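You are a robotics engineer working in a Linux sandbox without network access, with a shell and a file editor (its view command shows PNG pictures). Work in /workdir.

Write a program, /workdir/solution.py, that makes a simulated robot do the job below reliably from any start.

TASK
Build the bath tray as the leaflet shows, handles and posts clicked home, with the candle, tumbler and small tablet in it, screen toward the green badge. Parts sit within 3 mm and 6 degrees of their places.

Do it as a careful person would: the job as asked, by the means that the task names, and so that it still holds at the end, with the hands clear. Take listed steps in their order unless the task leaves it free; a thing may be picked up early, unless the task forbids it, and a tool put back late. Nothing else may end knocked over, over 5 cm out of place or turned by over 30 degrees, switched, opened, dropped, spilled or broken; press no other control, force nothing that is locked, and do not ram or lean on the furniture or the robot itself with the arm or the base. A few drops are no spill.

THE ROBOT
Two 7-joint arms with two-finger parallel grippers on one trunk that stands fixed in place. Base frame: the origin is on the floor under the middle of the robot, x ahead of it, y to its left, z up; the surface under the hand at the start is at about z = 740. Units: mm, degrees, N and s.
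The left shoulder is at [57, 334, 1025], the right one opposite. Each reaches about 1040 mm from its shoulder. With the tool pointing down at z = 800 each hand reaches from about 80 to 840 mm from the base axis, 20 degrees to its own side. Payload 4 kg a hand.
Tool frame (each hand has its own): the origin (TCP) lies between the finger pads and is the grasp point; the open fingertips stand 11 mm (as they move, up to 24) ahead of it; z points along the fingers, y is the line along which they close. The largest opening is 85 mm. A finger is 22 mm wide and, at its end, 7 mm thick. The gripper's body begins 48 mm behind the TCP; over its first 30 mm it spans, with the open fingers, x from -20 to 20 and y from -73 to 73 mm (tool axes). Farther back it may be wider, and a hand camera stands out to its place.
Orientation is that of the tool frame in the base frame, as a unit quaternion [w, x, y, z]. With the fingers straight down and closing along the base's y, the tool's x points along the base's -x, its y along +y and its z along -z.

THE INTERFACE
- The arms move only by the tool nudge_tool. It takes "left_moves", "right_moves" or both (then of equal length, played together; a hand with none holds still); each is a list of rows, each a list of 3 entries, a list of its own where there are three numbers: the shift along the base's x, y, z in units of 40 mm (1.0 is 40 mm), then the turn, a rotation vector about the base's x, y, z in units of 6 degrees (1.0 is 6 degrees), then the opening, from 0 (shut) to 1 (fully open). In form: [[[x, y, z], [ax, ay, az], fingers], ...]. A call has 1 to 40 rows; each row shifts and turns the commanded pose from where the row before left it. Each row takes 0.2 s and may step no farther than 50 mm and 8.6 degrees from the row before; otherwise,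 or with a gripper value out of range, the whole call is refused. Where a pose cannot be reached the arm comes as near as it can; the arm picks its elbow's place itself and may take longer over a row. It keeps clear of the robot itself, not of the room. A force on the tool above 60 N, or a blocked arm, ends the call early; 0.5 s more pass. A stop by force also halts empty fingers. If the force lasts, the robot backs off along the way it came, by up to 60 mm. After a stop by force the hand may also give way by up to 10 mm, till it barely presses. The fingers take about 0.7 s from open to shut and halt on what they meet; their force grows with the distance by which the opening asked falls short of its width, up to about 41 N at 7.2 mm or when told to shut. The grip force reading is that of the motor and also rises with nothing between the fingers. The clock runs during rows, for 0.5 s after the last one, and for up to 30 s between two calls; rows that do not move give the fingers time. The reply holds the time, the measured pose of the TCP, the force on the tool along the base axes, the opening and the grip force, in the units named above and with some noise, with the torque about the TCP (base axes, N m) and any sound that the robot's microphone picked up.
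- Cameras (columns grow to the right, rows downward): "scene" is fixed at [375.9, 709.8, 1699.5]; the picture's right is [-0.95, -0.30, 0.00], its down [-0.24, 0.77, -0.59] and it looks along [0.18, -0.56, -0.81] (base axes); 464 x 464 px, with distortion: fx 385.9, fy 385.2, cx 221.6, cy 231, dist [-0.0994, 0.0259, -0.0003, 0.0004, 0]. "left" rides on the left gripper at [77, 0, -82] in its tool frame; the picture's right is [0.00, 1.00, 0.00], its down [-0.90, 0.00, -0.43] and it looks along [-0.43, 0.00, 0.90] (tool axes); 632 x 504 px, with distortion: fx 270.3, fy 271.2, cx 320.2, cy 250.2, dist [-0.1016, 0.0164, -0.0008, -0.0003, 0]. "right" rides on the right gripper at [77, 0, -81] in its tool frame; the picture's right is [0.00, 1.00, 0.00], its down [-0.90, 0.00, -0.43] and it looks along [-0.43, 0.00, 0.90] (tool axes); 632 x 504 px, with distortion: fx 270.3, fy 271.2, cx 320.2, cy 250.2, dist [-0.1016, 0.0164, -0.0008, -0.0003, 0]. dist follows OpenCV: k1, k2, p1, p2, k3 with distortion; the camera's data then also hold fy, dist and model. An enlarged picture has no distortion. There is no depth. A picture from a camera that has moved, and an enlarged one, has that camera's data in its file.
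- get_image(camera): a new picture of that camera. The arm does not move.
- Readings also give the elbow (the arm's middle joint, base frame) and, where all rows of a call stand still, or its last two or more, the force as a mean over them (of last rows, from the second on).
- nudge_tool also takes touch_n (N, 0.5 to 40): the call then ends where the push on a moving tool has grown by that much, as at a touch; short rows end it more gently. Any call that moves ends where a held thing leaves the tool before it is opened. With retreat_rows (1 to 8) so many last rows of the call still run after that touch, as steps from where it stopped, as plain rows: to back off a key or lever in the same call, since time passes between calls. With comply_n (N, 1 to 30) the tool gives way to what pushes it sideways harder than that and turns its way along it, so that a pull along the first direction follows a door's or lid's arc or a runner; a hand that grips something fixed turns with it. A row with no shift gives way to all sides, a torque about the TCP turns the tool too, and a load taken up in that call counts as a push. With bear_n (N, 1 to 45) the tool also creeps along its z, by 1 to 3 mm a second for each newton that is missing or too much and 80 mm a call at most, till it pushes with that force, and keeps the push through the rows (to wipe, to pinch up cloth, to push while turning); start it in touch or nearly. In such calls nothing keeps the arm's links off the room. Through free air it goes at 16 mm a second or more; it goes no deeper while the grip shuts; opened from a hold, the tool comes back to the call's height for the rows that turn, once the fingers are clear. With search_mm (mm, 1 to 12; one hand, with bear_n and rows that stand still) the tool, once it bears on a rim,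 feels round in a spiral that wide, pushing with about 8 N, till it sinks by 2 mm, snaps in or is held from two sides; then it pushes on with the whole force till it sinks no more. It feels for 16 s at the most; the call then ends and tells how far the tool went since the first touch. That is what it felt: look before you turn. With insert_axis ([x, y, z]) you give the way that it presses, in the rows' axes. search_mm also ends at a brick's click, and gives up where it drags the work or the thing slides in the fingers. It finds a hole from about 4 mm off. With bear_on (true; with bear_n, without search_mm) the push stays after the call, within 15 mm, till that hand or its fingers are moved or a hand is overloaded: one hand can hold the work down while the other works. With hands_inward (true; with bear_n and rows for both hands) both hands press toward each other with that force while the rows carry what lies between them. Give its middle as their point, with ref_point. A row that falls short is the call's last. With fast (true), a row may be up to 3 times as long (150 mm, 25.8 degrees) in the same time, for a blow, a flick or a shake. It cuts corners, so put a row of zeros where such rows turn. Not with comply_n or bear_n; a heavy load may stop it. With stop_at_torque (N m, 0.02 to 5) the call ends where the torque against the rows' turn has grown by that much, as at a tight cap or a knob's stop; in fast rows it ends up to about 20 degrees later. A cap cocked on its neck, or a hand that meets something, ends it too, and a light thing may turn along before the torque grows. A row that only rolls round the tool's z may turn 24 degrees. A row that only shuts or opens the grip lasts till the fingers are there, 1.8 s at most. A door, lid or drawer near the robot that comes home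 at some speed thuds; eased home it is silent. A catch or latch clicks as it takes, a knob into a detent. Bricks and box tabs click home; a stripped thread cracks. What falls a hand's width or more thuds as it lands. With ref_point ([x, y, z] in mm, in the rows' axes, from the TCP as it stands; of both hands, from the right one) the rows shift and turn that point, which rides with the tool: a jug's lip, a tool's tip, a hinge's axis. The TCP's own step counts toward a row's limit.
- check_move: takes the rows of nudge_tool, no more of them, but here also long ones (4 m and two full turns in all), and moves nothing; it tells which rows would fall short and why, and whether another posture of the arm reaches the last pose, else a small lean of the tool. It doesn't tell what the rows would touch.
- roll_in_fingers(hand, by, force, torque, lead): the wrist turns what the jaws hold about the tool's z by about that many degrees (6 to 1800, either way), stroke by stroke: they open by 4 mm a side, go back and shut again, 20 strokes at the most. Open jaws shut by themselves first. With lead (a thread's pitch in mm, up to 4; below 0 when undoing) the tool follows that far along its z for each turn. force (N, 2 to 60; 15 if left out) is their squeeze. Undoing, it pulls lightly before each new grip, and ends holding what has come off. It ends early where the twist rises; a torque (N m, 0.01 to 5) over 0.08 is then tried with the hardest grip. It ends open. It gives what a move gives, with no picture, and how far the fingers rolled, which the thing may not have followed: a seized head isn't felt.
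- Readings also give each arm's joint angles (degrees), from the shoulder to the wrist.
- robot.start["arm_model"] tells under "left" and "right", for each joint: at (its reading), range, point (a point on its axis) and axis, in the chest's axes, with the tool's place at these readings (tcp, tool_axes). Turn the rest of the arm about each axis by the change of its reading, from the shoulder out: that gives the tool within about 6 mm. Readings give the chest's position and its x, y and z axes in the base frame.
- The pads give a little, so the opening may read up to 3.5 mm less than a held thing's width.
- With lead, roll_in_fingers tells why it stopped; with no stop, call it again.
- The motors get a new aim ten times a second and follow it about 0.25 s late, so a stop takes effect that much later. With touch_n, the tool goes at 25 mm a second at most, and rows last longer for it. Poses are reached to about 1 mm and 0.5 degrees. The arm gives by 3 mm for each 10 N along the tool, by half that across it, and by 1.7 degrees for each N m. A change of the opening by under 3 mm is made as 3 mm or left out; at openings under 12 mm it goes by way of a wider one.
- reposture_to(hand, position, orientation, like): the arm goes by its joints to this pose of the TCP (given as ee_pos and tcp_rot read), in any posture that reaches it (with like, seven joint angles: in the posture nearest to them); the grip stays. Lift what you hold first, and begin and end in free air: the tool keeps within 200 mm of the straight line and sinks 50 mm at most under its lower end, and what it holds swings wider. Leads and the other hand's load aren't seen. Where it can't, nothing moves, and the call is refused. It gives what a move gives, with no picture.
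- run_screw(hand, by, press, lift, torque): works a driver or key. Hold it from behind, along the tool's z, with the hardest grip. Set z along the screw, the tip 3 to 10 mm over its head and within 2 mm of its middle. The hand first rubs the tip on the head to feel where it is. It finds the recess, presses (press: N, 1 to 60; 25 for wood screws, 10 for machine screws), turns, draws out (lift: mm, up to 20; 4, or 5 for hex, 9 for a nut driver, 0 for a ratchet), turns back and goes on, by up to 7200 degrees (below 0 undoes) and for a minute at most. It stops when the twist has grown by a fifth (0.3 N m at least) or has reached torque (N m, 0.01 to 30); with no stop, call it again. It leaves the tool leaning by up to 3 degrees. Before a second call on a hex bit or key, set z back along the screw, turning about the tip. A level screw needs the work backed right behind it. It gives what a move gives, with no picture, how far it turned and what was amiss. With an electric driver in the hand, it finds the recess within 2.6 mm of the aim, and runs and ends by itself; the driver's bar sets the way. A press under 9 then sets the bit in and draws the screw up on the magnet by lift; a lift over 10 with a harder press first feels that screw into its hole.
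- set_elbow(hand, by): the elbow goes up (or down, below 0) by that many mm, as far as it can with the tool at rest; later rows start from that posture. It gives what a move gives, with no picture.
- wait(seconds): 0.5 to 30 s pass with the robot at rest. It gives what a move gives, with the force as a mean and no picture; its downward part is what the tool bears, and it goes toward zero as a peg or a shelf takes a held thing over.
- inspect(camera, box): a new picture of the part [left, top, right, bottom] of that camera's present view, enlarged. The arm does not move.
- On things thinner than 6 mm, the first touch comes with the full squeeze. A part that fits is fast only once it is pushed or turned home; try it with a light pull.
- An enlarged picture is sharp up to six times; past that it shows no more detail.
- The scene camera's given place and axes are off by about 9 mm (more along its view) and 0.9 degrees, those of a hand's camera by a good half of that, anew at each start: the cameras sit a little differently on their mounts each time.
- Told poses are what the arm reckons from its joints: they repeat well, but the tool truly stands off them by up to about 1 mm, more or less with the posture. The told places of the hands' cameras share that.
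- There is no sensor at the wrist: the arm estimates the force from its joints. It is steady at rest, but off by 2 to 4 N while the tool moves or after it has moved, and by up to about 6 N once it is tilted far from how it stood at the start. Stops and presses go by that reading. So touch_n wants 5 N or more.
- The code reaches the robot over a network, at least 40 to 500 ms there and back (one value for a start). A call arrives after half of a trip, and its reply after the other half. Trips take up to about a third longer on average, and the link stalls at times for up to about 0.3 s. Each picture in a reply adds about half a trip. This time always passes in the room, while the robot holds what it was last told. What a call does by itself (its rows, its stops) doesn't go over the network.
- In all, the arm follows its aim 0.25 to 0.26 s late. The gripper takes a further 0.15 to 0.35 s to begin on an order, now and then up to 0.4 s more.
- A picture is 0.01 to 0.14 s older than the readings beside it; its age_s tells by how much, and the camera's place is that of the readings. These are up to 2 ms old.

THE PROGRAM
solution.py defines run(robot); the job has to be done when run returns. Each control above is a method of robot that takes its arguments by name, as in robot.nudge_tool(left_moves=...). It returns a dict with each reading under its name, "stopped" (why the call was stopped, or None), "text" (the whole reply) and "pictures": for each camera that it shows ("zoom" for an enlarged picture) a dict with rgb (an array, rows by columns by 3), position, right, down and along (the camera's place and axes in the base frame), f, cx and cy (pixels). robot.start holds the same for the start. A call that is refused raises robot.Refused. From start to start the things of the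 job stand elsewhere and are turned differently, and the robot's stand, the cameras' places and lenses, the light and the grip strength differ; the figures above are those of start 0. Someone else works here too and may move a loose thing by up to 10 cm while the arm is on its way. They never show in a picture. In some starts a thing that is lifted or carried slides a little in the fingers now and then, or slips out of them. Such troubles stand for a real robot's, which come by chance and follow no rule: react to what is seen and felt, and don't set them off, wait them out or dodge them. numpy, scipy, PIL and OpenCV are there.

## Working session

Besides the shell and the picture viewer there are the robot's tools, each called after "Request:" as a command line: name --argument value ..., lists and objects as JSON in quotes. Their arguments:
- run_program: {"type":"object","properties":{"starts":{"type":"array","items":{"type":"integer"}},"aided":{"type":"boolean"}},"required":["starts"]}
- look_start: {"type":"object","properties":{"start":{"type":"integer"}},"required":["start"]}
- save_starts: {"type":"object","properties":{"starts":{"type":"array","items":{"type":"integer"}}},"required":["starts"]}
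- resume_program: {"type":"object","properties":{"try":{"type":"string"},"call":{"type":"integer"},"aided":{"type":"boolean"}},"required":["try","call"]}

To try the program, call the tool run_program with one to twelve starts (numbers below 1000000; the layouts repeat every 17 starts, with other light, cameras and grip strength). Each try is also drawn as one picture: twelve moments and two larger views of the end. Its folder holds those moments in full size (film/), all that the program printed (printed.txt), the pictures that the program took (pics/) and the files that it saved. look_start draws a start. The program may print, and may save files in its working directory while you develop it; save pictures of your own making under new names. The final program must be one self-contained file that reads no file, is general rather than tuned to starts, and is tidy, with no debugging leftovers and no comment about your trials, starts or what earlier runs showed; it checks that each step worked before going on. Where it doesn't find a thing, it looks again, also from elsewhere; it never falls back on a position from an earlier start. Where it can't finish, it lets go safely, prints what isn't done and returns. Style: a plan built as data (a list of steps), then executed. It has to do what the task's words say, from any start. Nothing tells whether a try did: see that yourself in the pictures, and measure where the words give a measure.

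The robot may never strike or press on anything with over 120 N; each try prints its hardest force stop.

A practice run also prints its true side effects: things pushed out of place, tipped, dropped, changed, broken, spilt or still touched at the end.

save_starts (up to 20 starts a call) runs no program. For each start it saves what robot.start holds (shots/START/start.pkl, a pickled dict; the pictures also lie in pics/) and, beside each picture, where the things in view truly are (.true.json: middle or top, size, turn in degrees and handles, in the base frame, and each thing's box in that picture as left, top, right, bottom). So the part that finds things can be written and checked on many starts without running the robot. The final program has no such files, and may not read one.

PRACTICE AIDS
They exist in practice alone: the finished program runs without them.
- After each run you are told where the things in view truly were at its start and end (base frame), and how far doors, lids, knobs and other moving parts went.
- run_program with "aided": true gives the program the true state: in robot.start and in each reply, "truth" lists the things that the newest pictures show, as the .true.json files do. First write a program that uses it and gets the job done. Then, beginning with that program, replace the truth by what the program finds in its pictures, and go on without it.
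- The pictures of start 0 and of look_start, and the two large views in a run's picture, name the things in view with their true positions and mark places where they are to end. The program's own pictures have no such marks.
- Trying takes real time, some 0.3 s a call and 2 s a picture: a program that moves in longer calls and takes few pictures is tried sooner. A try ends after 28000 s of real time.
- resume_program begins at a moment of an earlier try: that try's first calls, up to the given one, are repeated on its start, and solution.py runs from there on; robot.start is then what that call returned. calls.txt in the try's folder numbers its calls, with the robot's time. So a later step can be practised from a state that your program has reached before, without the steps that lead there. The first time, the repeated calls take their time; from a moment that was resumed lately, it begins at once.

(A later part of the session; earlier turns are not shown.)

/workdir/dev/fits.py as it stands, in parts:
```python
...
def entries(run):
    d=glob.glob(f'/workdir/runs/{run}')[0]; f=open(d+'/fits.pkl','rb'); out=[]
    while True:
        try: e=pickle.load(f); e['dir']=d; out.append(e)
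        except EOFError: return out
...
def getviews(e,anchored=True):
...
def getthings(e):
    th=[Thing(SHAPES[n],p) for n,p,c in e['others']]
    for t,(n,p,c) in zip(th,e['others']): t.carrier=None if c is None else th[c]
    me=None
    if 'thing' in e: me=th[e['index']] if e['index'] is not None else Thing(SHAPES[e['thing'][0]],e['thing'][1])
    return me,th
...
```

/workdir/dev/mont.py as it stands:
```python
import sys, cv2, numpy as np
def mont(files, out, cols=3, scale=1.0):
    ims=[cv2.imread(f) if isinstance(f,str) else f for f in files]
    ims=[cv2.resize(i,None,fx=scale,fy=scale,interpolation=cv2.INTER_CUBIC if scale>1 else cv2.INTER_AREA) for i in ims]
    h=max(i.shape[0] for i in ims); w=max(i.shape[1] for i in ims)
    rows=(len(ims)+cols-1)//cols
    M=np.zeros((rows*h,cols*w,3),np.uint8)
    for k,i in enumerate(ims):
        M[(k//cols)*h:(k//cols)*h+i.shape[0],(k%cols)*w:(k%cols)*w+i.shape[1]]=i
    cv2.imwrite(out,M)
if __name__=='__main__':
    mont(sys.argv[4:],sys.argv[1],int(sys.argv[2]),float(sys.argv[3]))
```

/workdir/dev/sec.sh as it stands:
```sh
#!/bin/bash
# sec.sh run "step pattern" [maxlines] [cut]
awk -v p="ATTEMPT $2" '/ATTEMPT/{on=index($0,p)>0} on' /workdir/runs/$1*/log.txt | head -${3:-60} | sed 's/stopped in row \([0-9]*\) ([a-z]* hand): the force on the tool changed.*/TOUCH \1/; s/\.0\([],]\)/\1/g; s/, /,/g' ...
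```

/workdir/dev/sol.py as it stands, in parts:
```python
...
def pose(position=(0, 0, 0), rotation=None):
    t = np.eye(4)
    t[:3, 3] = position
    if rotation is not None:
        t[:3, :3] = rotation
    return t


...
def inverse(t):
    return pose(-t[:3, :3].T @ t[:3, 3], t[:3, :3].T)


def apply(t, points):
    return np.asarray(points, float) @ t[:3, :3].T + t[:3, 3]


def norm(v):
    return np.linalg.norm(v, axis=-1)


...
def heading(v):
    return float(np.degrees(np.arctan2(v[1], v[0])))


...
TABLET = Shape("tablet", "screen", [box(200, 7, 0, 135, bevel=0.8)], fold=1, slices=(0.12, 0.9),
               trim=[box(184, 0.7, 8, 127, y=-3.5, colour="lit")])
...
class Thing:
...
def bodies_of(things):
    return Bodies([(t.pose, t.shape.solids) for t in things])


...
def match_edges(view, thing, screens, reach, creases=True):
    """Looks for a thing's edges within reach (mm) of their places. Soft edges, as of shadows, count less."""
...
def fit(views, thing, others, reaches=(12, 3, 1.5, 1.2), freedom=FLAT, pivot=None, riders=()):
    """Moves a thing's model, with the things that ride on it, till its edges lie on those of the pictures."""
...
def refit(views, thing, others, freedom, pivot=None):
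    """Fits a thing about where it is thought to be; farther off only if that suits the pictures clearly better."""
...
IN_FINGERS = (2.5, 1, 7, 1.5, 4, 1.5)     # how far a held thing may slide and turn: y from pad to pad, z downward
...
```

Request:
run_program --starts '[300,301,302,303,304,305]'

```text
start 300: the program ran to its end; ended at 1003 s after 555 calls; force stops 0; side effects: none; picture: runs/023_start300/film.png
truly, at the start (base frame, mm): bath tray frame middle [495.0, 0.0, 759.0], turned -90.0 degrees; peg slat middle [406.0, 394.0, 751.0], turned 1.0 degrees; plain slat middle [419.0, -450.0, 747.0], turned -179.0 degrees; socket slat middle [488.0, 421.0, 755.0], turned -2.0 degrees; plain slat middle [337.0, 476.0, 747.0], turned -174.0 degrees; socket slat middle [529.0, -504.0, 755.0], turned -178.0 degrees; plain slat middle [586.0, 392.0, 747.0], turned 162.0 degrees; peg slat middle [320.0, -479.0, 751.0], turned 169.0 degrees; back bar middle [808.0, -208.0, 747.0], turned -8.0 degrees; grooved ledge middle [701.0, -515.0, 750.0], turned -70.0 degrees; votive dish middle [351.0, 61.0, 753.0], turned -149.0 degrees; tumbler holder middle [352.0, -22.0, 754.0], turned -96.0 degrees; votive candle middle [675.0, 255.0, 763.0], turned -151.0 degrees; tumbler middle [724.0, 54.0, 784.0], turned -68.0 degrees; small tablet middle [641.0, -157.0, 814.0], turned -86.0 degrees; tray handle middle [313.0, 270.0, 751.0], turned 177.0 degrees
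truly, at the end (base frame, mm): bath tray frame middle [495.0, 0.0, 759.0], turned -90.0 degrees; peg slat middle [495.0, 198.0, 779.0], turned -90.0 degrees; plain slat middle [495.0, -132.0, 775.0], turned -90.0 degrees; socket slat middle [495.0, 66.0, 783.0], turned -90.0 degrees; plain slat middle [495.0, 132.0, 775.0], turned 90.0 degrees; socket slat middle [495.0, -66.0, 783.0], turned -90.0 degrees; plain slat middle [495.0, 0.0, 775.0], turned 90.0 degrees; peg slat middle [495.0, -198.0, 779.0], turned -90.0 degrees; back bar middle [521.0, 1.0, 874.0], turned 90.0 degrees; grooved ledge middle [470.0, 0.0, 792.0], turned 90.0 degrees; votive dish middle [495.0, 198.0, 794.0], turned -164.0 degrees; tumbler holder middle [495.0, -197.0, 795.0], turned -126.0 degrees; votive candle middle [496.0, 197.0, 818.0], turned -166.0 degrees; tumbler middle [495.0, -197.0, 839.0], turned -83.0 degrees; small tablet middle [495.0, 3.0, 856.0], turned -90.0 degrees; tray handle middle [495.0, -262.0, 785.0], turned 90.0 degrees
The bath tray is built.

start 301: the program ran to its end; ended at 788 s after 545 calls; force stops 0; side effects: none; picture: runs/023_start301/film.png
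truly, at the start (base frame, mm): bath tray frame middle [543.0, 130.0, 759.0], turned -90.0 degrees; peg slat middle [461.0, 604.0, 751.0], turned 10.0 degrees; plain slat middle [481.0, -258.0, 747.0], turned 1.0 degrees; socket slat middle [588.0, 552.0, 755.0], turned -4.0 degrees; plain slat middle [362.0, 636.0, 747.0], turned 1.0 degrees; socket slat middle [556.0, -263.0, 755.0], turned 0.0 degrees; plain slat middle [717.0, 630.0, 747.0], turned 51.0 degrees; peg slat middle [397.0, -236.0, 751.0], turned -2.0 degrees; back bar middle [825.0, -213.0, 747.0], turned 153.0 degrees; grooved ledge middle [642.0, -296.0, 750.0], turned -87.0 degrees; votive dish middle [370.0, 197.0, 753.0], turned 54.0 degrees; tumbler holder middle [365.0, 84.0, 754.0], turned 46.0 degrees; votive candle middle [677.0, 286.0, 763.0], turned 111.0 degrees; tumbler middle [717.0, 415.0, 784.0], turned 115.0 degrees; small tablet middle [701.0, -31.0, 814.0], turned -93.0 degrees; tray handle middle [362.0, 359.0, 757.0], turned -16.0 degrees
truly, at the end (base frame, mm): bath tray frame middle [543.0, 130.0, 759.0], turned -90.0 degrees; peg slat middle [541.0, 328.0, 779.0], turned -90.0 degrees; plain slat middle [544.0, -2.0, 775.0], turned -89.0 degrees; socket slat middle [543.0, 197.0, 783.0], turned -90.0 degrees; plain slat middle [542.0, 262.0, 775.0], turned -89.0 degrees; socket slat middle [544.0, 64.0, 783.0], turned -90.0 degrees; plain slat middle [543.0, 130.0, 775.0], turned 90.0 degrees; peg slat middle [545.0, -68.0, 779.0], turned -90.0 degrees; back bar middle [569.0, 131.0, 874.0], turned -89.0 degrees; grooved ledge middle [519.0, 131.0, 792.0], turned -89.0 degrees; votive dish middle [542.0, 328.0, 794.0], turned 84.0 degrees; tumbler holder middle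 [545.0, -67.0, 795.0], turned 16.0 degrees; votive candle middle [541.0, 328.0, 818.0], turned 111.0 degrees; tumbler middle [545.0, -68.0, 839.0], turned 71.0 degrees; small tablet middle [544.0, 129.0, 857.0], turned -89.0 degrees; tray handle middle [541.0, 392.0, 785.0], turned -89.0 degrees
The bath tray is built.

start 302: the program ran to its end; ended at 1018 s after 576 calls; force stops 0; side effects: none; picture: runs/023_start302/film.png
truly, at the start (base frame, mm): bath tray frame middle [562.0, -14.0, 759.0], turned -89.0 degrees; peg slat middle [628.0, 425.0, 751.0], turned -1.0 degrees; plain slat middle [477.0, -418.0, 747.0], turned -3.0 degrees; socket slat middle [529.0, 491.0, 755.0], turned -16.0 degrees; plain slat middle [375.0, 413.0, 747.0], turned -3.0 degrees; socket slat middle [551.0, -429.0, 755.0], turned -5.0 degrees; plain slat middle [733.0, 412.0, 747.0], turned -161.0 degrees; peg slat middle [376.0, -407.0, 751.0], turned 13.0 degrees; back bar middle [803.0, -358.0, 747.0], turned -99.0 degrees; grooved ledge middle [643.0, -421.0, 750.0], turned -81.0 degrees; votive dish middle [416.0, 83.0, 753.0], turned -12.0 degrees; tumbler holder middle [407.0, -38.0, 754.0], turned 78.0 degrees; votive candle middle [788.0, 109.0, 763.0], turned -12.0 degrees; tumbler middle [748.0, 252.0, 784.0], turned -177.0 degrees; small tablet middle [712.0, -159.0, 814.0], turned -102.0 degrees; tray handle middle [372.0, 186.0, 751.0], turned 162.0 degrees
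truly, at the end (base frame, mm): bath tray frame middle [562.0, -14.0, 759.0], turned -89.0 degrees; peg slat middle [559.0, 184.0, 779.0], turned -89.0 degrees; plain slat middle [565.0, -145.0, 775.0], turned 91.0 degrees; socket slat middle [561.0, 52.0, 783.0], turned -89.0 degrees; plain slat middle [560.0, 118.0, 775.0], turned -89.0 degrees; socket slat middle [563.0, -80.0, 783.0], turned -89.0 degrees; plain slat middle [563.0, -14.0, 775.0], turned -89.0 degrees; peg slat middle [565.0, -211.0, 779.0], turned 91.0 degrees; back bar middle [588.0, -13.0, 874.0], turned -89.0 degrees; grooved ledge middle [537.0, -15.0, 792.0], turned 91.0 degrees; votive dish middle [559.0, 184.0, 794.0], turned 4.0 degrees; tumbler holder middle [565.0, -211.0, 795.0], turned 49.0 degrees; votive candle middle [559.0, 183.0, 818.0], turned -86.0 degrees; tumbler middle [566.0, -211.0, 839.0], turned 139.0 degrees; small tablet middle [563.0, -14.0, 857.0], turned -89.0 degrees; tray handle middle [566.0, -276.0, 785.0], turned 91.0 degrees
The bath tray is built.

start 303: the program ran to its end; ended at 977 s after 572 calls; force stops 0; side effects: none; picture: runs/023_start303/film.png
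truly, at the start (base frame, mm): bath tray frame middle [508.0, 41.0, 759.0], turned -90.0 degrees; peg slat middle [434.0, 503.0, 751.0], turned -13.0 degrees; plain slat middle [399.0, -370.0, 747.0], turned -19.0 degrees; socket slat middle [546.0, 481.0, 755.0], turned 2.0 degrees; plain slat middle [335.0, 458.0, 747.0], turned -6.0 degrees; socket slat middle [498.0, -378.0, 755.0], turned -5.0 degrees; plain slat middle [665.0, 491.0, 747.0], turned 174.0 degrees; peg slat middle [304.0, -176.0, 751.0], turned -176.0 degrees; back bar middle [786.0, -332.0, 747.0], turned 130.0 degrees; grooved ledge middle [579.0, -395.0, 750.0], turned -87.0 degrees; votive dish middle [340.0, 125.0, 753.0], turned 157.0 degrees; tumbler holder middle [335.0, 6.0, 754.0], turned -102.0 degrees; votive candle middle [655.0, 254.0, 763.0], turned -52.0 degrees; tumbler middle [748.0, 249.0, 784.0], turned 88.0 degrees; small tablet middle [664.0, -122.0, 814.0], turned -105.0 degrees; tray handle middle [349.0, 263.0, 751.0], turned -49.0 degrees
truly, at the end (base frame, mm): bath tray frame middle [508.0, 41.0, 759.0], turned -90.0 degrees; peg slat middle [508.0, 239.0, 779.0], turned -90.0 degrees; plain slat middle [509.0, -90.0, 775.0], turned -90.0 degrees; socket slat middle [508.0, 107.0, 783.0], turned -90.0 degrees; plain slat middle [508.0, 41.0, 775.0], turned -90.0 degrees; socket slat middle [508.0, -24.0, 783.0], turned -90.0 degrees; plain slat middle [508.0, 173.0, 775.0], turned 90.0 degrees; peg slat middle [509.0, -157.0, 779.0], turned -90.0 degrees; back bar middle [534.0, 42.0, 874.0], turned -90.0 degrees; grooved ledge middle [483.0, 42.0, 792.0], turned 90.0 degrees; votive dish middle [508.0, 239.0, 794.0], turned 172.0 degrees; tumbler holder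 middle [508.0, -156.0, 795.0], turned -128.0 degrees; votive candle middle [508.0, 239.0, 818.0], turned -52.0 degrees; tumbler middle [509.0, -156.0, 839.0], turned 43.0 degrees; small tablet middle [508.0, 43.0, 857.0], turned -90.0 degrees; tray handle middle [509.0, -221.0, 785.0], turned 90.0 degrees
The bath tray is built.

start 304: the program ran to its end; ended at 851 s after 566 calls; force stops 0; side effects: none; picture: runs/023_start304/film.png
truly, at the start (base frame, mm): bath tray frame middle [554.0, 88.0, 759.0], turned -89.0 degrees; peg slat middle [474.0, 506.0, 751.0], turned 2.0 degrees; plain slat middle [479.0, -332.0, 747.0], turned 2.0 degrees; socket slat middle [566.0, 616.0, 755.0], turned -168.0 degrees; plain slat middle [395.0, 590.0, 747.0], turned 9.0 degrees; socket slat middle [545.0, -331.0, 755.0], turned 2.0 degrees; plain slat middle [674.0, 513.0, 747.0], turned 8.0 degrees; peg slat middle [376.0, -285.0, 751.0], turned -9.0 degrees; back bar middle [750.0, -307.0, 747.0], turned 159.0 degrees; grooved ledge middle [602.0, -296.0, 750.0], turned -92.0 degrees; votive dish middle [380.0, 189.0, 753.0], turned -169.0 degrees; tumbler holder middle [366.0, 48.0, 754.0], turned 4.0 degrees; votive candle middle [535.0, 462.0, 763.0], turned -174.0 degrees; tumbler middle [729.0, 252.0, 784.0], turned -81.0 degrees; small tablet middle [729.0, -59.0, 814.0], turned -98.0 degrees; tray handle middle [384.0, 295.0, 751.0], turned 154.0 degrees
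truly, at the end (base frame, mm): bath tray frame middle [554.0, 89.0, 759.0], turned -89.0 degrees; peg slat middle [550.0, 286.0, 779.0], turned -89.0 degrees; plain slat middle [558.0, -43.0, 775.0], turned 91.0 degrees; socket slat middle [553.0, 155.0, 783.0], turned -89.0 degrees; plain slat middle [551.0, 220.0, 775.0], turned -89.0 degrees; socket slat middle [556.0, 23.0, 783.0], turned -89.0 degrees; plain slat middle [554.0, 89.0, 775.0], turned -89.0 degrees; peg slat middle [559.0, -109.0, 779.0], turned -89.0 degrees; back bar middle [580.0, 90.0, 874.0], turned -89.0 degrees; grooved ledge middle [530.0, 89.0, 792.0], turned -89.0 degrees; votive dish middle [550.0, 286.0, 794.0], turned -138.0 degrees; tumbler holder middle [559.0, -109.0, 795.0], turned -10.0 degrees; votive candle middle [550.0, 286.0, 818.0], turned 172.0 degrees; tumbler middle [558.0, -108.0, 839.0], turned -123.0 degrees; small tablet middle [555.0, 89.0, 856.0], turned -89.0 degrees; tray handle middle [560.0, -173.0, 785.0], turned 91.0 degrees
The bath tray is built.

start 305: the program ran to its end; ended at 840 s after 561 calls; force stops 0; side effects: none; picture: runs/023_start305/film.png
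truly, at the start (base frame, mm): bath tray frame middle [501.0, 62.0, 759.0], turned -87.0 degrees; peg slat middle [402.0, 461.0, 751.0], turned 11.0 degrees; plain slat middle [432.0, -367.0, 747.0], turned 0.0 degrees; socket slat middle [493.0, 480.0, 755.0], turned -9.0 degrees; plain slat middle [311.0, 466.0, 747.0], turned -3.0 degrees; socket slat middle [510.0, -365.0, 755.0], turned 9.0 degrees; plain slat middle [629.0, 531.0, 747.0], turned -44.0 degrees; peg slat middle [365.0, -357.0, 751.0], turned 3.0 degrees; back bar middle [746.0, -364.0, 747.0], turned 87.0 degrees; grooved ledge middle [592.0, -338.0, 750.0], turned 89.0 degrees; votive dish middle [350.0, 279.0, 753.0], turned 61.0 degrees; tumbler holder middle [343.0, 35.0, 754.0], turned -113.0 degrees; votive candle middle [644.0, 207.0, 763.0], turned 115.0 degrees; tumbler middle [671.0, 313.0, 784.0], turned 119.0 degrees; small tablet middle [714.0, -133.0, 814.0], turned -73.0 degrees; tray handle middle [336.0, 163.0, 751.0], turned -10.0 degrees
truly, at the end (base frame, mm): bath tray frame middle [501.0, 62.0, 759.0], turned -87.0 degrees; peg slat middle [491.0, 259.0, 779.0], turned -87.0 degrees; plain slat middle [508.0, -70.0, 775.0], turned 93.0 degrees; socket slat middle [498.0, 128.0, 783.0], turned -87.0 degrees; plain slat middle [501.0, 61.0, 775.0], turned -87.0 degrees; socket slat middle [505.0, -4.0, 783.0], turned -87.0 degrees; plain slat middle [494.0, 193.0, 775.0], turned -87.0 degrees; peg slat middle [512.0, -136.0, 779.0], turned 93.0 degrees; back bar middle [527.0, 63.0, 874.0], turned 93.0 degrees; grooved ledge middle [476.0, 60.0, 792.0], turned 93.0 degrees; votive dish middle [491.0, 259.0, 794.0], turned 3.0 degrees; tumbler holder middle [512.0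, -135.0, 795.0], turned -155.0 degrees; votive candle middle [491.0, 259.0, 818.0], turned 119.0 degrees; tumbler middle [511.0, -135.0, 839.0], turned 77.0 degrees; small tablet middle [502.0, 62.0, 857.0], turned -87.0 degrees; tray handle middle [515.0, -200.0, 785.0], turned 93.0 degrees
The bath tray is built.
```

```bash
cd /workdir; cd dev; ./sec.sh 023_start300 "tablet" | cut -c1-170 | head -70; for s in 300 301 302 303 304 305; do echo == $s; grep -E "TROUBLE|LOSE|REFUSED" ../runs/023_start$s/log.txt | cut -c1-150; done
```

```text
[510 900] ATTEMPT tablet (middle)
[510 900] PICK right tablet at [642,-157,814] site (0,0,122) tilt 5 tip 10 gap 10 cost 1.1 to [468,1,795]
[511 907]   . l nud 23  [479.7,468.8,1039.5] F [2,2,-0] w 69.1  
[512 911]   . r nud 16  [661.9,-155.7,931.7] F [-1,0,-1] w 26.9  
[513 911]   fit confirm tablet 1 sup 0.90 n 367 weak 0.75 d [-0,-1,0] r [-0,0.3,-0.1] at [642.1,-158.2,814.3]
[514 913]   . r nud 1  [660.6,-156.8,918.9] F [0,1,-1] w 26.9  
[515 916]   . r nud 8 {'touch_n': 10} [657.2,-156.6,881.3] F [2,-0,-0] w 26.9  
[516 917]   . r nud 5  [636,-158.1,882.8] F [0,2,-0] w 16.8  
[517 920]   . r nud 5  [636,-158.4,882.3] F [-0,1,-0] w 6.7  
[518 921]   . r nud 3  [636,-158.9,906.3] F [-1,-0,-3] w 6.7  
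[518 921] INSERT 
[519 925]   . r nud 15  [467.5,2.1,956.9] F [0,-1,-4] w 6.7  
[521 925]   fit measure_load tablet 2 sup 0.94 n 209 weak 0.65 d [-0.3,-0.3,-2.8] r [-0.3,0.3,-0.1] at [467.5,1.5,888.5]
[522 928]   . r nud 3  [469.1,1.2,947.2] F [-0,1,-4] w 6.7  
[524 928]   fit measure_load tablet 2 sup 0.95 n 208 weak 0.70 d [-0.1,-0.6,1.1] r [-0.6,0.1,0] at [469.3,0.3,879.9]
[525 931]   . r nud 1  [468.6,0.6,942.7] F [0,0,-4] w 6.7  
[526 932]   . r nud 1  [469.9,0.6,940.5] F [-1,-0,-3] w 6.7  
[527 933]   . r nud 1  [469.7,0.5,939.5] F [-0,-1,-5] w 6.7  
[528 934]   . r nud 1  [469,1.4,938.4] F [-1,-0,-3] w 6.7  
[529 936]   . r nud 9 {'touch_n': 10} [469.3,1.5,929] F [-1,-0,-1] w 6.7  
[531 936]   fit measure_load tablet 2 sup 0.96 n 207 weak 0.74 d [0.1,0,-0] r [0,-0.1,0.2] at [469.6,0.8,861.6]
[532 939]   . r nud 1  [469.2,1,929.2] F [-0,1,-3] w 6.7  
[533 940]   . r nud 1  [466,1.5,929.4] F [0,-0,-5] w 6.7  
[534 942]   . r nud 3  [466.2,1.3,929.6] F [3,-0,-1] w 22.4  
[535 946]   . r nud 14  [517,1.1,917.8] F [0,0,1] w 22.4  
[536 947]   . r nud 3  [517.5,1.5,918.1] F [1,-0,-2] w 50.4  
[537 949]   . r nud 5  [517.4,0.3,968.9] F [1,-2,-1] w 50.4  
[537 949] CHECK 
[539 955]   . r nud 16  [434,-3.9,1003.8] F [0,-2,-1] w 85.1  
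[540 955]   fit check tablet 2 sup 0.81 n 688 weak 0.74 d [-0.1,1.9,-1.3] r [0.3,0.3,0] at [496.6,2,855.9]
[540 955] REVIEW 
[541 962]   . r nud 29  [480.3,-469.2,1040] F [-1,1,-2] w 85.1  
[542 966]   . l nud 11  [543.6,219.9,951] F [-0,1,-0] w 85.1  
[544 971]   . l nud 20  [424.7,184.4,951] F [-0,1,-1] w 85.1  
[546 978]   . l nud 24  [426.7,152.9,951.3] F [-0,1,-1] w 85.1  
[548 982]   . l nud 14  [479.2,470.2,1040.1] F [-2,0,-0] w 85.1  
[549 985]   . r nud 11  [537.4,-222.2,941.5] F [-1,1,-0] w 85.1  
[551 988]   . r nud 8  [422,-158,941.9] F [-0,0,-2] w 85.1  
[553 994]   . r nud 24  [427.9,-178.8,941.8] F [1,-1,-1] w 85.1  
[555 1003]   . r nud 14  [479.8,-469.3,1039.8] F [-4,0,-1] w 85.1  
[555 1003] END
== 300
== 301
== 302
[134 280] LOSE go [('plain slat', 378.0, 411.0, 870.0)]
[134 280] TROUBLE insert it slipped out of the fingers
== 303
[417 711] LOSE confirm [('tumbler holder', 334.0, 6.0, 754.0)]
[417 711] TROUBLE pick things are no longer where they were
== 304
== 305
```

```bash
cd /workdir && for d in runs/01[89]_* runs/02[0-3]_*; do [ -f $d/log.txt ] && grep "fit check tablet" $d/log.txt | tail -1 | sed "s|^.*fit check tablet|${d:5}|" | cut -c1-170; done; ls runs/023_start300 | grep -v "^f[0-9]"
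```

```text
018_start221 3 sup 0.75 n 723 dbt 0.12 d [0.2, -0.6, -0.4] r [0.0, -0.4, -0.2] at [541.0, 11.1, 856.2]
018_start223 3 sup 0.69 n 765 dbt 0.16 d [0.8, 0.8, -0.6] r [0.6, -0.7, -0.0] at [566.6, 27.0, 855.8]
018_start224 3 sup 0.86 n 761 dbt 0.11 d [-0.6, 0.6, -0.9] r [0.0, 0.6, -0.1] at [545.5, 99.4, 856.2]
018_start226 3 sup 0.72 n 758 dbt 0.13 d [-0.2, -0.4, -0.3] r [0.2, -0.0, -0.0] at [537.3, 158.7, 856.5]
019_start227 3 sup 0.87 n 760 dbt 0.11 d [1.1, -0.4, -1.6] r [-0.1, -0.7, 0.0] at [557.8, 55.8, 855.1]
019_start229 3 sup 0.83 n 776 dbt 0.10 d [-0.1, -0.2, -0.7] r [-0.0, -0.2, -0.1] at [571.0, 36.5, 856.3]
019_start230 3 sup 0.77 n 711 dbt 0.11 d [0.5, 0.6, -0.3] r [0.1, -0.4, 0.0] at [559.8, -48.4, 856.7]
019_start232 3 sup 0.81 n 726 dbt 0.11 d [0.5, 0.4, 0.2] r [0.1, -0.7, 0.0] at [497.3, 0.2, 856.5]
020_start233 2 sup 0.77 n 654 weak 0.75 d [-0.1, 0.7, -1.2] r [-0.5, 0.5, 0.1] at [542.9, 131.8, 855.6]
020_start234 2 sup 0.75 n 715 weak 0.69 d [0.9, 1.2, -0.9] r [-0.1, -1.1, 0.1] at [565.1, -13.4, 855.5]
020_start235 2 sup 0.78 n 689 weak 0.75 d [0.8, -0.2, -1.1] r [-0.2, -0.3, 0.0] at [510.5, 41.2, 855.6]
020_start236 2 sup 0.75 n 734 weak 0.64 d [0.5, -1.0, -0.1] r [0.1, -1.6, 0.1] at [557.5, 87.3, 856.9]
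020_start237 2 sup 0.77 n 682 weak 0.70 d [0.7, 0.5, -1.8] r [-0.1, 0.0, -0.1] at [503.4, 62.0, 854.8]
020_start248 2 sup 0.80 n 689 weak 0.71 d [0.7, -0.9, -0.8] r [0.1, -1.0, -0.0] at [556.8, -29.7, 855.2]
022_start277 2 sup 0.76 n 692 weak 0.71 d [-0.4, 1.3, -0.5] r [-0.1, -0.7, 1.1] at [539.1, 162.3, 856.4] ERR [1.1, 1.3, -0.6] tilt 25
022_start281 2 sup 0.18 n 511 weak 0.15 d [-1.3, -0.3, -0.0] r [1.0, -1.4, -0.7] at [563.8, -51.4, 857.2] ERR [148.8, -28.4, 90.2] tilt 73
022_start284 2 sup 0.66 n 525 weak 0.47 d [0.4, -1.4, -1.7] r [-0.3, -1.1, 0.7] at [548.8, 126.3, 855.0] ERR [1.8, -7.7, -2.0] tilt 25
023_start300 2 sup 0.81 n 688 weak 0.74 d [-0.1, 1.9, -1.3] r [0.3, 0.3, 0.0] at [496.6, 2.0, 855.9]
023_start301 2 sup 0.82 n 668 weak 0.75 d [0.5, -0.8, -1.1] r [-0.3, -0.8, 0.1] at [545.1, 130.3, 855.5]
023_start302 2 sup 0.80 n 689 weak 0.73 d [0.3, -0.7, -0.7] r [0.2, -0.6, 0.2] at [563.4, -14.1, 855.9]
023_start303 2 sup 0.84 n 686 weak 0.74 d [0.2, 1.4, -1.2] r [0.1, -0.2, -0.0] at [509.8, 42.5, 855.4]
023_start304 2 sup 0.78 n 689 weak 0.76 d [0.1, 0.1, -1.1] r [0.5, 0.1, 0.1] at [555.7, 88.0, 855.1]
023_start305 2 sup 0.84 n 683 weak 0.76 d [1.0, 0.2, -1.2] r [0.2, -0.4, 0.0] at [503.5, 62.0, 854.8]
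calls.txt
film
film.png
fits.pkl
log.txt
pics
printed.txt
rec.pkl
solution.py
```

View /workdir/runs/023_start300/f540_tablet.jpg

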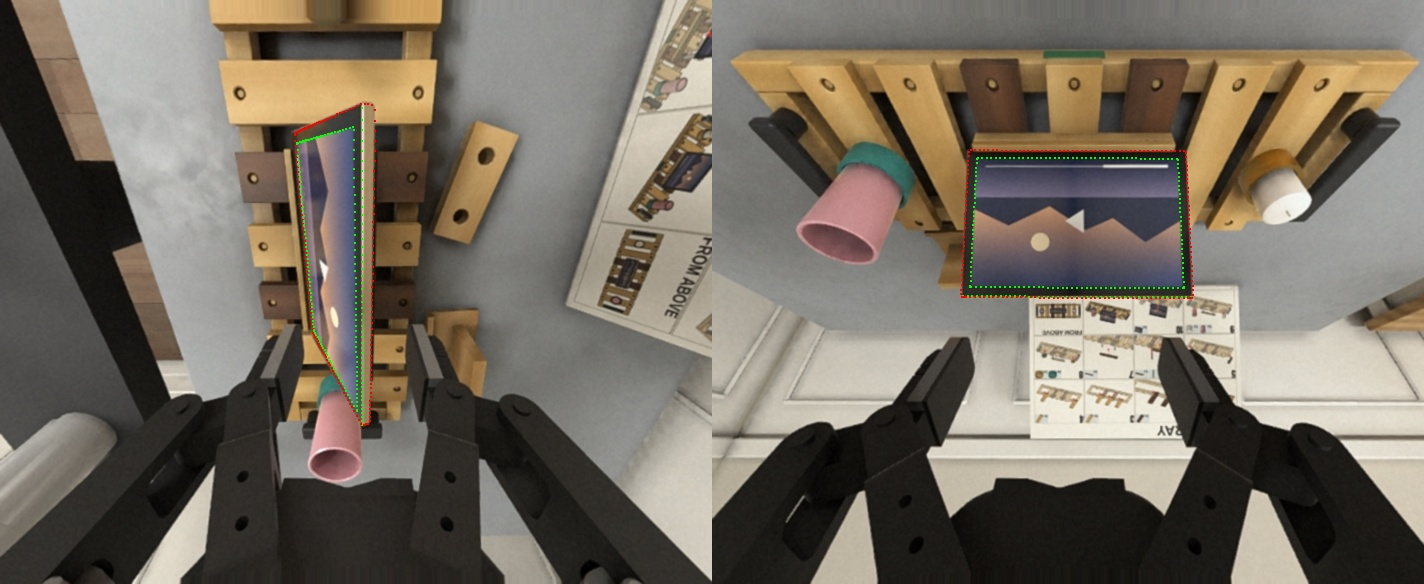

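```bash
cd /workdir && grep -n "tablet" runs/022_start284/log.txt | grep -v SURVEY | sed 's/, /,/g' | cut -c1-190 | tail -22; ls runs/022_start284/*tablet*
```

```text
1140:[987 1787] ATTEMPT tablet (middle)
1141:[987 1787] PICK right tablet at [701.0,-31.0,819.0] site (0,0,122) tilt 8 tip 16 gap 10 cost 2.3 to [520.0,127.0,795.0]
1144:[990 1798]   fit confirm tablet 1 sup 0.89 n 332 weak 0.78 d [2.1,-1.5,-0.3] r [0.5,0.4,-0.3] at [702.9,-32.6,819.0] ERR [1.9,-1.6,5.0] tilt 16
1149:[994 1807] DEVDROP tablet
1153:[997 1811] LOSE go [('tablet',685.0,-32.0,846.0)]
1155:[997 1811] ATTEMPT tablet (middle)
1161:[1003 1824] TAKE_STOCK -> ['missing','tablet']
1167:[1011 1852]   fit examine tablet 3 sup 0.78 n 768 weak 0.57 d [0.0,-0.3,-0.3] r [0.1,-0.0,0.0] at [684.9,-43.5,816.0] ERR [0.9,-0.5,1.0] tilt 0
1168:[1011 1852] EXAMINED tablet kept [685.0,-43.0,816.0] tilt 0 flip [1.0,1.0,1.0]
1169:[1011 1852] PICK left tablet at [685.0,-43.0,816.0] site (0,0,122) tilt 10 tip 10 gap 10 cost 1.5 to [523.0,128.0,796.0]
1174:[1016 1865]   fit confirm tablet 1 sup 0.74 n 367 weak 0.43 d [-1.2,1.1,0.0] r [0.0,0.3,0.2] at [683.7,-42.4,816.0] ERR [-0.3,0.6,1.0] tilt 0
1184:[1024 1877]   fit measure_load tablet 2 sup 0.79 n 295 weak 0.25 d [-0.2,0.2,-0.7] r [0.2,0.1,-0.1] at [523.7,128.8,892.3] ERR [-1.3,-4.2,0.3] tilt 1
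1187:[1027 1879]   fit measure_load tablet 2 sup 0.85 n 288 weak 0.40 d [0.0,0.3,-0.2] r [0.3,-0.0,-0.0] at [521.2,129.0,878.3] ERR [-0.8,-4.0,-0.7] tilt 1
1192:[1032 1884]   fit measure_load tablet 2 sup 0.84 n 276 weak 0.30 d [-0.1,0.2,-0.3] r [0.2,-0.0,0.0] at [521.5,129.1,861.5] ERR [-0.5,-3.9,-0.5] tilt 0
1203:[1042 1908]   fit check tablet 2 sup 0.73 n 688 weak 0.71 d [-1.4,6.9,-1.0] r [-0.1,-0.3,1.0] at [546.9,135.2,855.7] ERR [-0.1,1.2,-1.3] tilt 25
1211:[1052 1945]   fit check tablet 2 sup 0.66 n 525 weak 0.47 d [0.4,-1.4,-1.7] r [-0.3,-1.1,0.7] at [548.8,126.3,855.0] ERR [1.8,-7.7,-2.0] tilt 25
runs/022_start284/f1011_tablet.jpg
runs/022_start284/f1016_tablet.jpg
runs/022_start284/f1024_tablet.jpg
runs/022_start284/f1027_tablet.jpg
runs/022_start284/f1032_tablet.jpg
runs/022_start284/f1042_tablet.jpg
runs/022_start284/f1052_tablet.jpg
runs/022_start284/f990_tablet.jpg
```

```bash
cd /workdir && sed -n 1172,1212p runs/022_start284/log.txt | sed 's/, /,/g' | cut -c1-130 | grep -v " fit "; python - <<'EOF'
import cv2,numpy as np
d='/workdir/runs/022_start284/'
a=[cv2.imread(d+f'f{n}_tablet.jpg') for n in (1027,1052)]
cv2.imwrite('/workdir/dev/m.png',cv2.resize(np.vstack(a),None,fx=0.85,fy=0.85,interpolation=cv2.INTER_AREA))
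EOF
```

```text
[1014 1864]   . l nud 3  [676.2,-44.3,931.6] F [-2.0,0.0,1.0] w 27.2  
[1015 1865]   . l nud 3  [676.2,-44.3,931.6] F [-2.0,1.0,1.0] w 27.2  
[1017 1866]   . l nud 1  [676.1,-42.6,917.0] F [-3.0,-1.0,0.0] w 27.2  
[1018 1868]   . l nud 8 {'touch_n': 10} [682.3,-42.2,880.3] F [-3.0,1.0,2.0] w 27.2  
[1019 1870]   . l nud 5  [660.6,-42.4,881.4] F [-3.0,-0.0,0.0] w 17.3  
[1020 1872]   . l nud 5  [661.0,-42.5,880.9] F [-3.0,0.0,1.0] w 6.8  
[1021 1873]   . l nud 3  [661.3,-41.7,905.5] F [-3.0,-0.0,-4.0] w 6.8  
[1021 1873] INSERT 
[1022 1877]   . l nud 14  [523.9,128.4,959.2] F [-3.0,-1.0,-1.0] w 6.8  
[1025 1879]   . l nud 3  [521.4,128.3,945.4] F [-4.0,-0.0,-0.0] w 6.8  
[1028 1881]   . l nud 1  [520.8,129.6,942.1] F [-2.0,0.0,-1.0] w 6.8  
[1029 1882]   . l nud 1  [521.2,129.6,940.3] F [-2.0,0.0,-1.0] w 6.8  
[1030 1884]   . l nud 9 {'touch_n': 10} [521.7,128.3,928.9] F [-4.0,-2.0,4.0] w 6.8  
[1033 1886]   . l nud 1  [521.2,129.4,929.5] F [-4.0,0.0,-1.0] w 6.8  
[1034 1887]   . l nud 1  [519.1,129.3,929.6] F [-2.0,0.0,-2.0] w 6.8  
[1035 1888]   . l nud 3  [519.2,129.3,929.6] F [-2.0,1.0,1.0] w 22.3  
[1036 1892]   . l nud 14  [569.4,131.0,919.0] F [-4.0,-2.0,2.0] w 22.3  
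[1037 1894]   . l nud 3  [569.2,131.0,918.9] F [-4.0,-2.0,2.0] w 50.4  
[1038 1895]   . l nud 4  [569.4,130.4,969.7] F [-3.0,0.0,0.0] w 50.4  
[1038 1895] CHECK 
[1040 1900]   . l nud 18  [480.9,600.9,1040.8] F [-4.0,-0.0,-1.0] w 50.4  
[1041 1908]   . r nud 35  [476.6,125.2,1002.8] F [2.0,0.0,0.0] w 85.1  
[1043 1917]   . r nud 35  [479.4,-340.1,1039.6] F [3.0,1.0,0.0] w 85.1  
[1044 1921]   . l nud 16  [585.2,181.2,980.0] F [-3.0,-1.0,2.0] w 85.1  
[1046 1926]   . l nud 20  [484.3,132.6,939.1] F [-2.0,2.0,0.0] w 85.1  
[1048 1932]   . l nud 24  [470.1,120.2,939.3] F [-3.0,1.0,0.0] w 85.1  
[1050 1937]   . l nud 18  [480.1,599.9,1039.6] F [-3.0,-1.0,2.0] w 85.1  
[1051 1945]   . r nud 35  [476.8,123.0,1003.0] F [2.0,1.0,1.0] w 85.1  
[1052 1945] REVIEW 
```

View /workdir/dev/m.png

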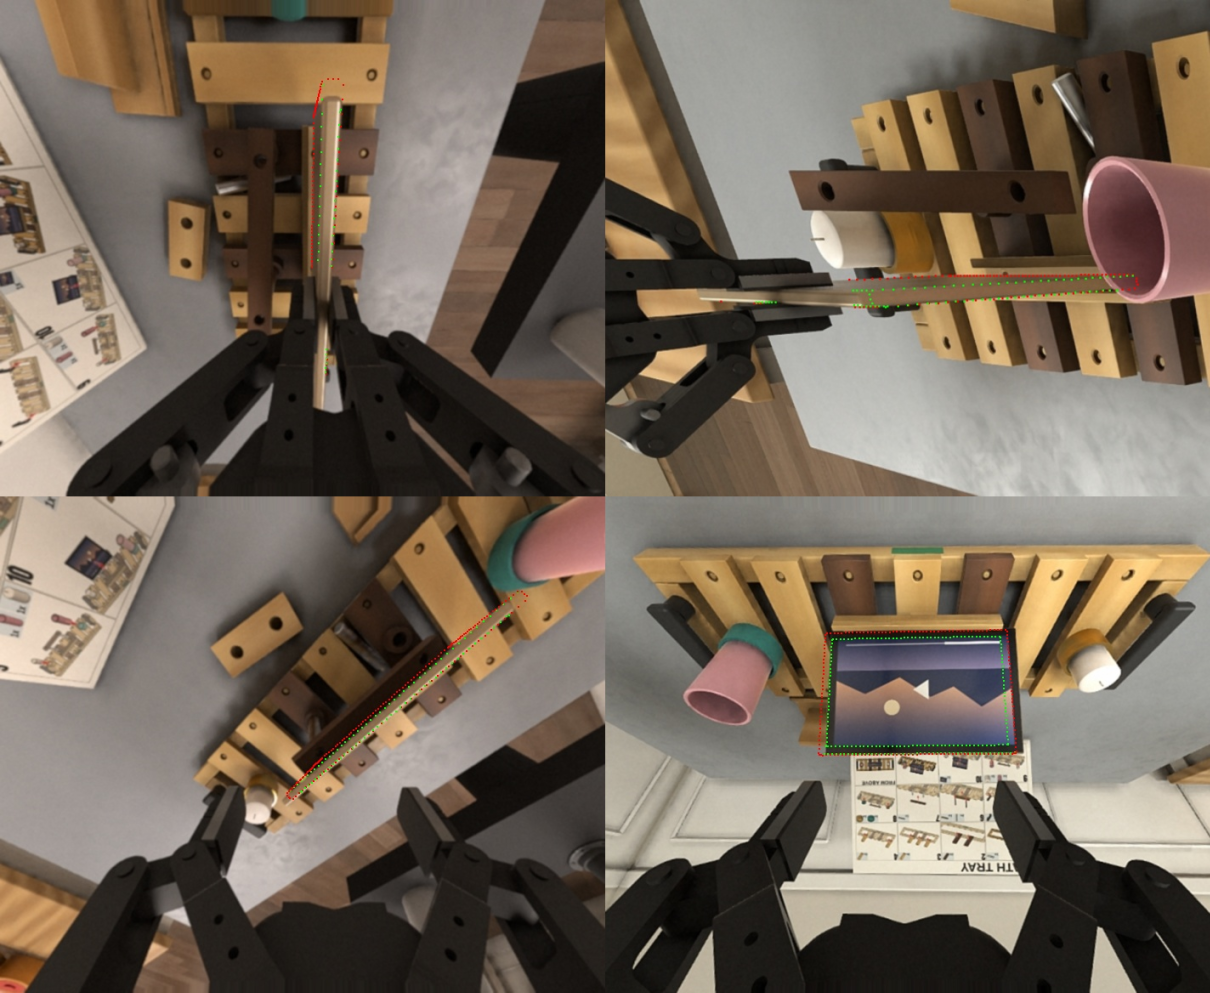

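```bash
cd /workdir && ls -la dev/m.png; cat dev/fits.py
```

```text
-rw-r--r-- 1 agent agent 1491832 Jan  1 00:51 dev/m.png
import sys,pickle,glob,os; sys.path.insert(0,'/workdir/dev')
from sol import *; import sol
from mont import mont
SHAPES={v.name:v for v in list(globals().values()) if isinstance(v,Shape)}
def entries(run):
    d=glob.glob(f'/workdir/runs/{run}')[0]; f=open(d+'/fits.pkl','rb'); out=[]
    while True:
        try: e=pickle.load(f); e['dir']=d; out.append(e)
        except EOFError: return out
def records(d):
    f=open(d+'/rec.pkl','rb')
    while True:
        try: yield pickle.load(f)
        except EOFError: return
_idx={}
def picfile(d,call):
    if d not in _idx:
        calls=[k for k,x in enumerate(records(d)) if x[0] in('get_image','inspect')]
        files=sorted(f for f in glob.glob(d+'/pics/*.png') if not os.path.basename(f).startswith('000'))
        files.sort(key=lambda f:int(os.path.basename(f).split('_')[0]))
        assert len(calls)==len(files),(len(calls),len(files)); _idx[d]=dict(zip(calls,files))
    return _idx[d][call]
def getviews(e,anchored=True):
    out=[]
    for p in e['views']:
        c=Camera.__new__(Camera); vars(c).update(p['cam'])
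        v=View(dict(p['pic'],rgb=cv2.imread(picfile(e['dir'],p['call']))[:,:,::-1]),c,p['width'],p['tool'])
        if anchored: v.tool=p['now']
        for t,w in p['hands']: v.without((t,hand_solids(w)+WRIST))
        out.append(v)
    return out
def getthings(e):
    th=[Thing(SHAPES[n],p) for n,p,c in e['others']]
    for t,(n,p,c) in zip(th,e['others']): t.carrier=None if c is None else th[c]
    me=None
    if 'thing' in e: me=th[e['index']] if e['index'] is not None else Thing(SHAPES[e['thing'][0]],e['thing'][1])
    return me,th
def getbench(e):
    th=getthings(e)[1]; B=Bench(th[0]); B.things=th
    B.outline=cv2.convexHull(np.array([(370,-450),(370,500),(780,500),(780,-450)],np.float32)); return B
def draw(view,things,scale=1):
    im=cv2.resize(view.rgb[:,:,::-1].astype(np.uint8),None,fx=scale,fy=scale,interpolation=cv2.INTER_CUBIC); eye=view.eye[:3,3]
    for t in things:
        at,out,ol=t.shape.seen_edges(apply(inverse(t.pose),eye)); at=apply(t.pose,at); k=view.shows(at)
        for (x,y),o in zip(((view.project(at[k])[0]+.5)*scale-.5).round().astype(int),ol[k]): im[y:y+2,x:x+2]=(0,0,255) if o else (0,255,0)
    return im
def crop(v,things,p,r=75,size=300):
    u,d=v.project(np.array(p,float)); h=max(8,int(r*v.matrix[0,0]/d)); sc=max(1,int(np.ceil(size/2/h)))
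    im=draw(v,things,sc); M=np.array([[1,0,-(u[0]-h)*sc],[0,1,-(u[1]-h)*sc]],float)*size/(2*h*sc)
    return cv2.warpAffine(im,M,(size,size))
def r(v,n=1): return (np.round(np.asarray(v,float),n)+0.0).tolist()
```

```bash
cd /workdir/dev && cat > t43.py <<'EOF'
from fits import *
runs=[os.path.basename(d) for d in sorted(glob.glob('/workdir/runs/02[023]_*')) if os.path.exists(d+'/fits.pkl')]
for run in runs:
    es=[e for e in entries(run) if 'thing' in e and e['thing'][0]=='tablet']
    ml=[e for e in es if e['who']=='measure_load']; ck=[e for e in es if e['who']=='check']
    if not ml or not ck: continue
    def rel(e,p): return apply(inverse(e['others'][0][1])@p,TABLET.middle)[1]
    out=[]
    for e in ml[:3]:
        vs=getviews(e); me,th=getthings(e); fr,piv=e['args']
        a=rel(e,e['result']); f=refit(vs,me,th,IN_FINGERS,piv)
        # end edges only, own camera
        t=Thing(TABLET,e['result']); m=match_edges(vs[0],t,bodies_of([x for x in th if x is not me]),6)
        loc=apply(inverse(t.pose),m.at); ax=m.out@t.pose[:3,0]
        k=(loc[:,2]>132)&(abs(loc[:,0])>97)&(abs(ax)>0.6)
        sh=np.median(m.off[k]/ax[k]) if k.any() else np.nan
        roll=np.degrees(np.arcsin((inverse(e['others'][0][1])@e['result'])[1,2]))
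        out.append(f'{a:5.1f} {rel(e,f.pose):5.1f} {rel(e,t.pose@pose(X*sh)):5.1f} r{roll:4.1f}')
    print(run[-3:],' | '.join(out),'|| check',round(rel(ck[0],ck[0]['result']),1),'cam',round(heading(ml[0]['views'][0]['tool'][:3,0])),flush=True)
EOF
python t43.py
```

```text
233  -0.4  -0.5  -0.4 r 0.2 |  -1.2  -1.2  -1.1 r 0.6 |   0.1   0.1   0.2 r 0.3 || check 0.7 cam -90
234   1.4   1.4   nan r-0.4 |   0.3   0.4   nan r-0.6 |   0.8   1.0   nan r-0.5 || check 1.2 cam 90
235   0.4   5.6   2.3 r-0.4 |  -0.3   2.2   3.0 r 1.0 |  -0.5  -0.5   4.1 r 0.3 || check -0.2 cam 90
236  -0.6  -0.6  -1.4 r 0.1 |  -0.5  -0.8  -1.0 r 0.5 |   0.3   0.1   0.0 r-0.7 || check -1.0 cam 91
237  -0.1  -0.5   2.8 r 0.2 |  -1.3  -1.4  -0.8 r 0.5 |   0.0   0.2   0.5 r 0.3 || check 0.5 cam 93
248   0.4   0.5   nan r 0.0 |  -0.4  -0.4   nan r-0.4 |  -0.0  -0.0   nan r 0.1 || check -0.9 cam 91
277  -3.4  -8.8  -4.7 r 3.1 |   0.4  -1.5  -2.2 r-0.8 |   4.1   4.2   0.7 r-1.0 || check 9.3 cam -91
281  -1.2  -0.8   nan r-0.3 |  -1.3  -1.1   nan r-0.2 |   2.1   2.3   nan r-0.1 || check 0.2 cam 90
284   0.8   0.6   5.9 r-0.1 |   1.1   1.1   6.0 r-0.4 |   1.3   6.6   6.2 r-0.5 || check 6.9 cam -89
300   1.1   1.5   5.4 r 0.2 |   0.0   0.1   1.1 r 0.5 |   0.5   0.8   1.0 r 0.3 || check 1.9 cam 90
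301   0.8   0.7  -0.5 r-0.6 |   1.1   0.7  -1.7 r-0.8 |   0.2  -0.3  -3.6 r 0.2 || check -0.8 cam -89
302   1.5   1.5   1.1 r 0.1 |   0.3   0.2   0.1 r-0.2 |   0.3  -0.0  -0.0 r-0.2 || check -0.7 cam 92
303   0.3   0.1   0.6 r 0.2 |  -1.3  -1.4   0.5 r 0.1 |   0.0   0.5   3.8 r 0.6 || check 1.4 cam 90
304   2.0   1.8   0.6 r-0.5 |  -1.0  -1.2  -2.2 r-0.1 |   0.8   0.8  -0.6 r-0.2 || check 0.1 cam 92
305   1.6   2.3   2.9 r 0.3 |   1.5   1.6   3.7 r 0.0 |  -0.0   0.0   0.0 r 0.2 || check 0.1 cam 93
```

```bash
cd /workdir/dev && cat > t44.py <<'EOF'
from fits import *
def refit2(views, thing, others, freedom, pivot=None):
    best = old = fit(views, thing, others, (3, 1.5, 1.2), np.multiply(freedom, 0.3), pivot)
    for reaches, scale in (((10, 3, 1.5, 1.2), 1), ((28, 10, 3, 1.5, 1.2), 3)):
        if best.support > 0.92 and old.support > 0.92: break
        result = fit(views, thing, others, reaches, np.multiply(freedom, scale), pivot)
        def ok(b,new):
            gain,gw=result.support-b.support,result.weakest-b.weakest
            return b.support<=0.92 and result.count>b.count/2 and ((gain>0.08 and gw>-0.1) or (new and gain>0 and gw>0.15))
        if ok(best,True): best=result
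        if ok(old,False): old=result
    return old,best
n=0
for run in sys.argv[1:]:
    for e in entries(run):
        if 'thing' not in e or e['who'] not in('check','confirm','measure_load'): continue
        vs=getviews(e); me,th=getthings(e); a,b=refit2(vs,me,th,*e['args']); n+=1
        ma,mb=(apply(f.pose,me.shape.middle) for f in(a,b))
        if a is not b and norm(ma-mb)>0.7 and b.support>0.4:
            t=e['truth']
            print(run[-3:],e['n'],e['who'][:5],me.shape.name.split()[-1],f'{a.support:.2f}/{a.weakest:.2f}>{b.support:.2f}/{b.weakest:.2f} d{norm(ma-me.middle):.1f}>{norm(mb-me.middle):.1f}',f"E{norm(ma-t['centre']):.1f}>{norm(mb-t['centre']):.1f}" if t else '',flush=True)
print('n',n)
EOF
(timeout 560 python t44.py 022_start284 022_start277 023_start300 023_start301 023_start302 020_start235 > o1.txt 2>&1 &) ; timeout 560 python t44.py 022_start281 021_start256 023_start303 023_start304 023_start305 020_start236 > o2.txt 2>&1; sleep 10; cat o1.txt o2.txt
```

```text
284 314 measu handle 0.67/0.49>0.73/0.69 d1.1>1.6 E396.7>396.9
284 517 confi bar 0.91/0.57>0.97/0.81 d2.3>2.7 E0.6>1.0
277 362 measu handle 0.70/0.42>0.76/0.74 d1.9>2.1 E2.8>2.0
277 1294 measu tablet 0.83/0.60>0.86/0.76 d0.3>1.1 E2.4>2.6
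n 694
281 369 measu handle 0.80/0.68>0.87/0.83 d0.5>2.0 E521.5>519.9
281 380 measu handle 0.81/0.69>0.88/0.85 d0.2>1.7 E522.1>520.7
281 1914 confi tablet 0.81/0.55>0.87/0.73 d1.6>1.3 E0.9>0.8
256 34 confi slat 0.90/0.71>0.96/0.88 d1.9>1.7 E0.3>1.3
304 533 measu tablet 0.91/0.39>0.93/0.64 d0.1>1.1 
n 683
```

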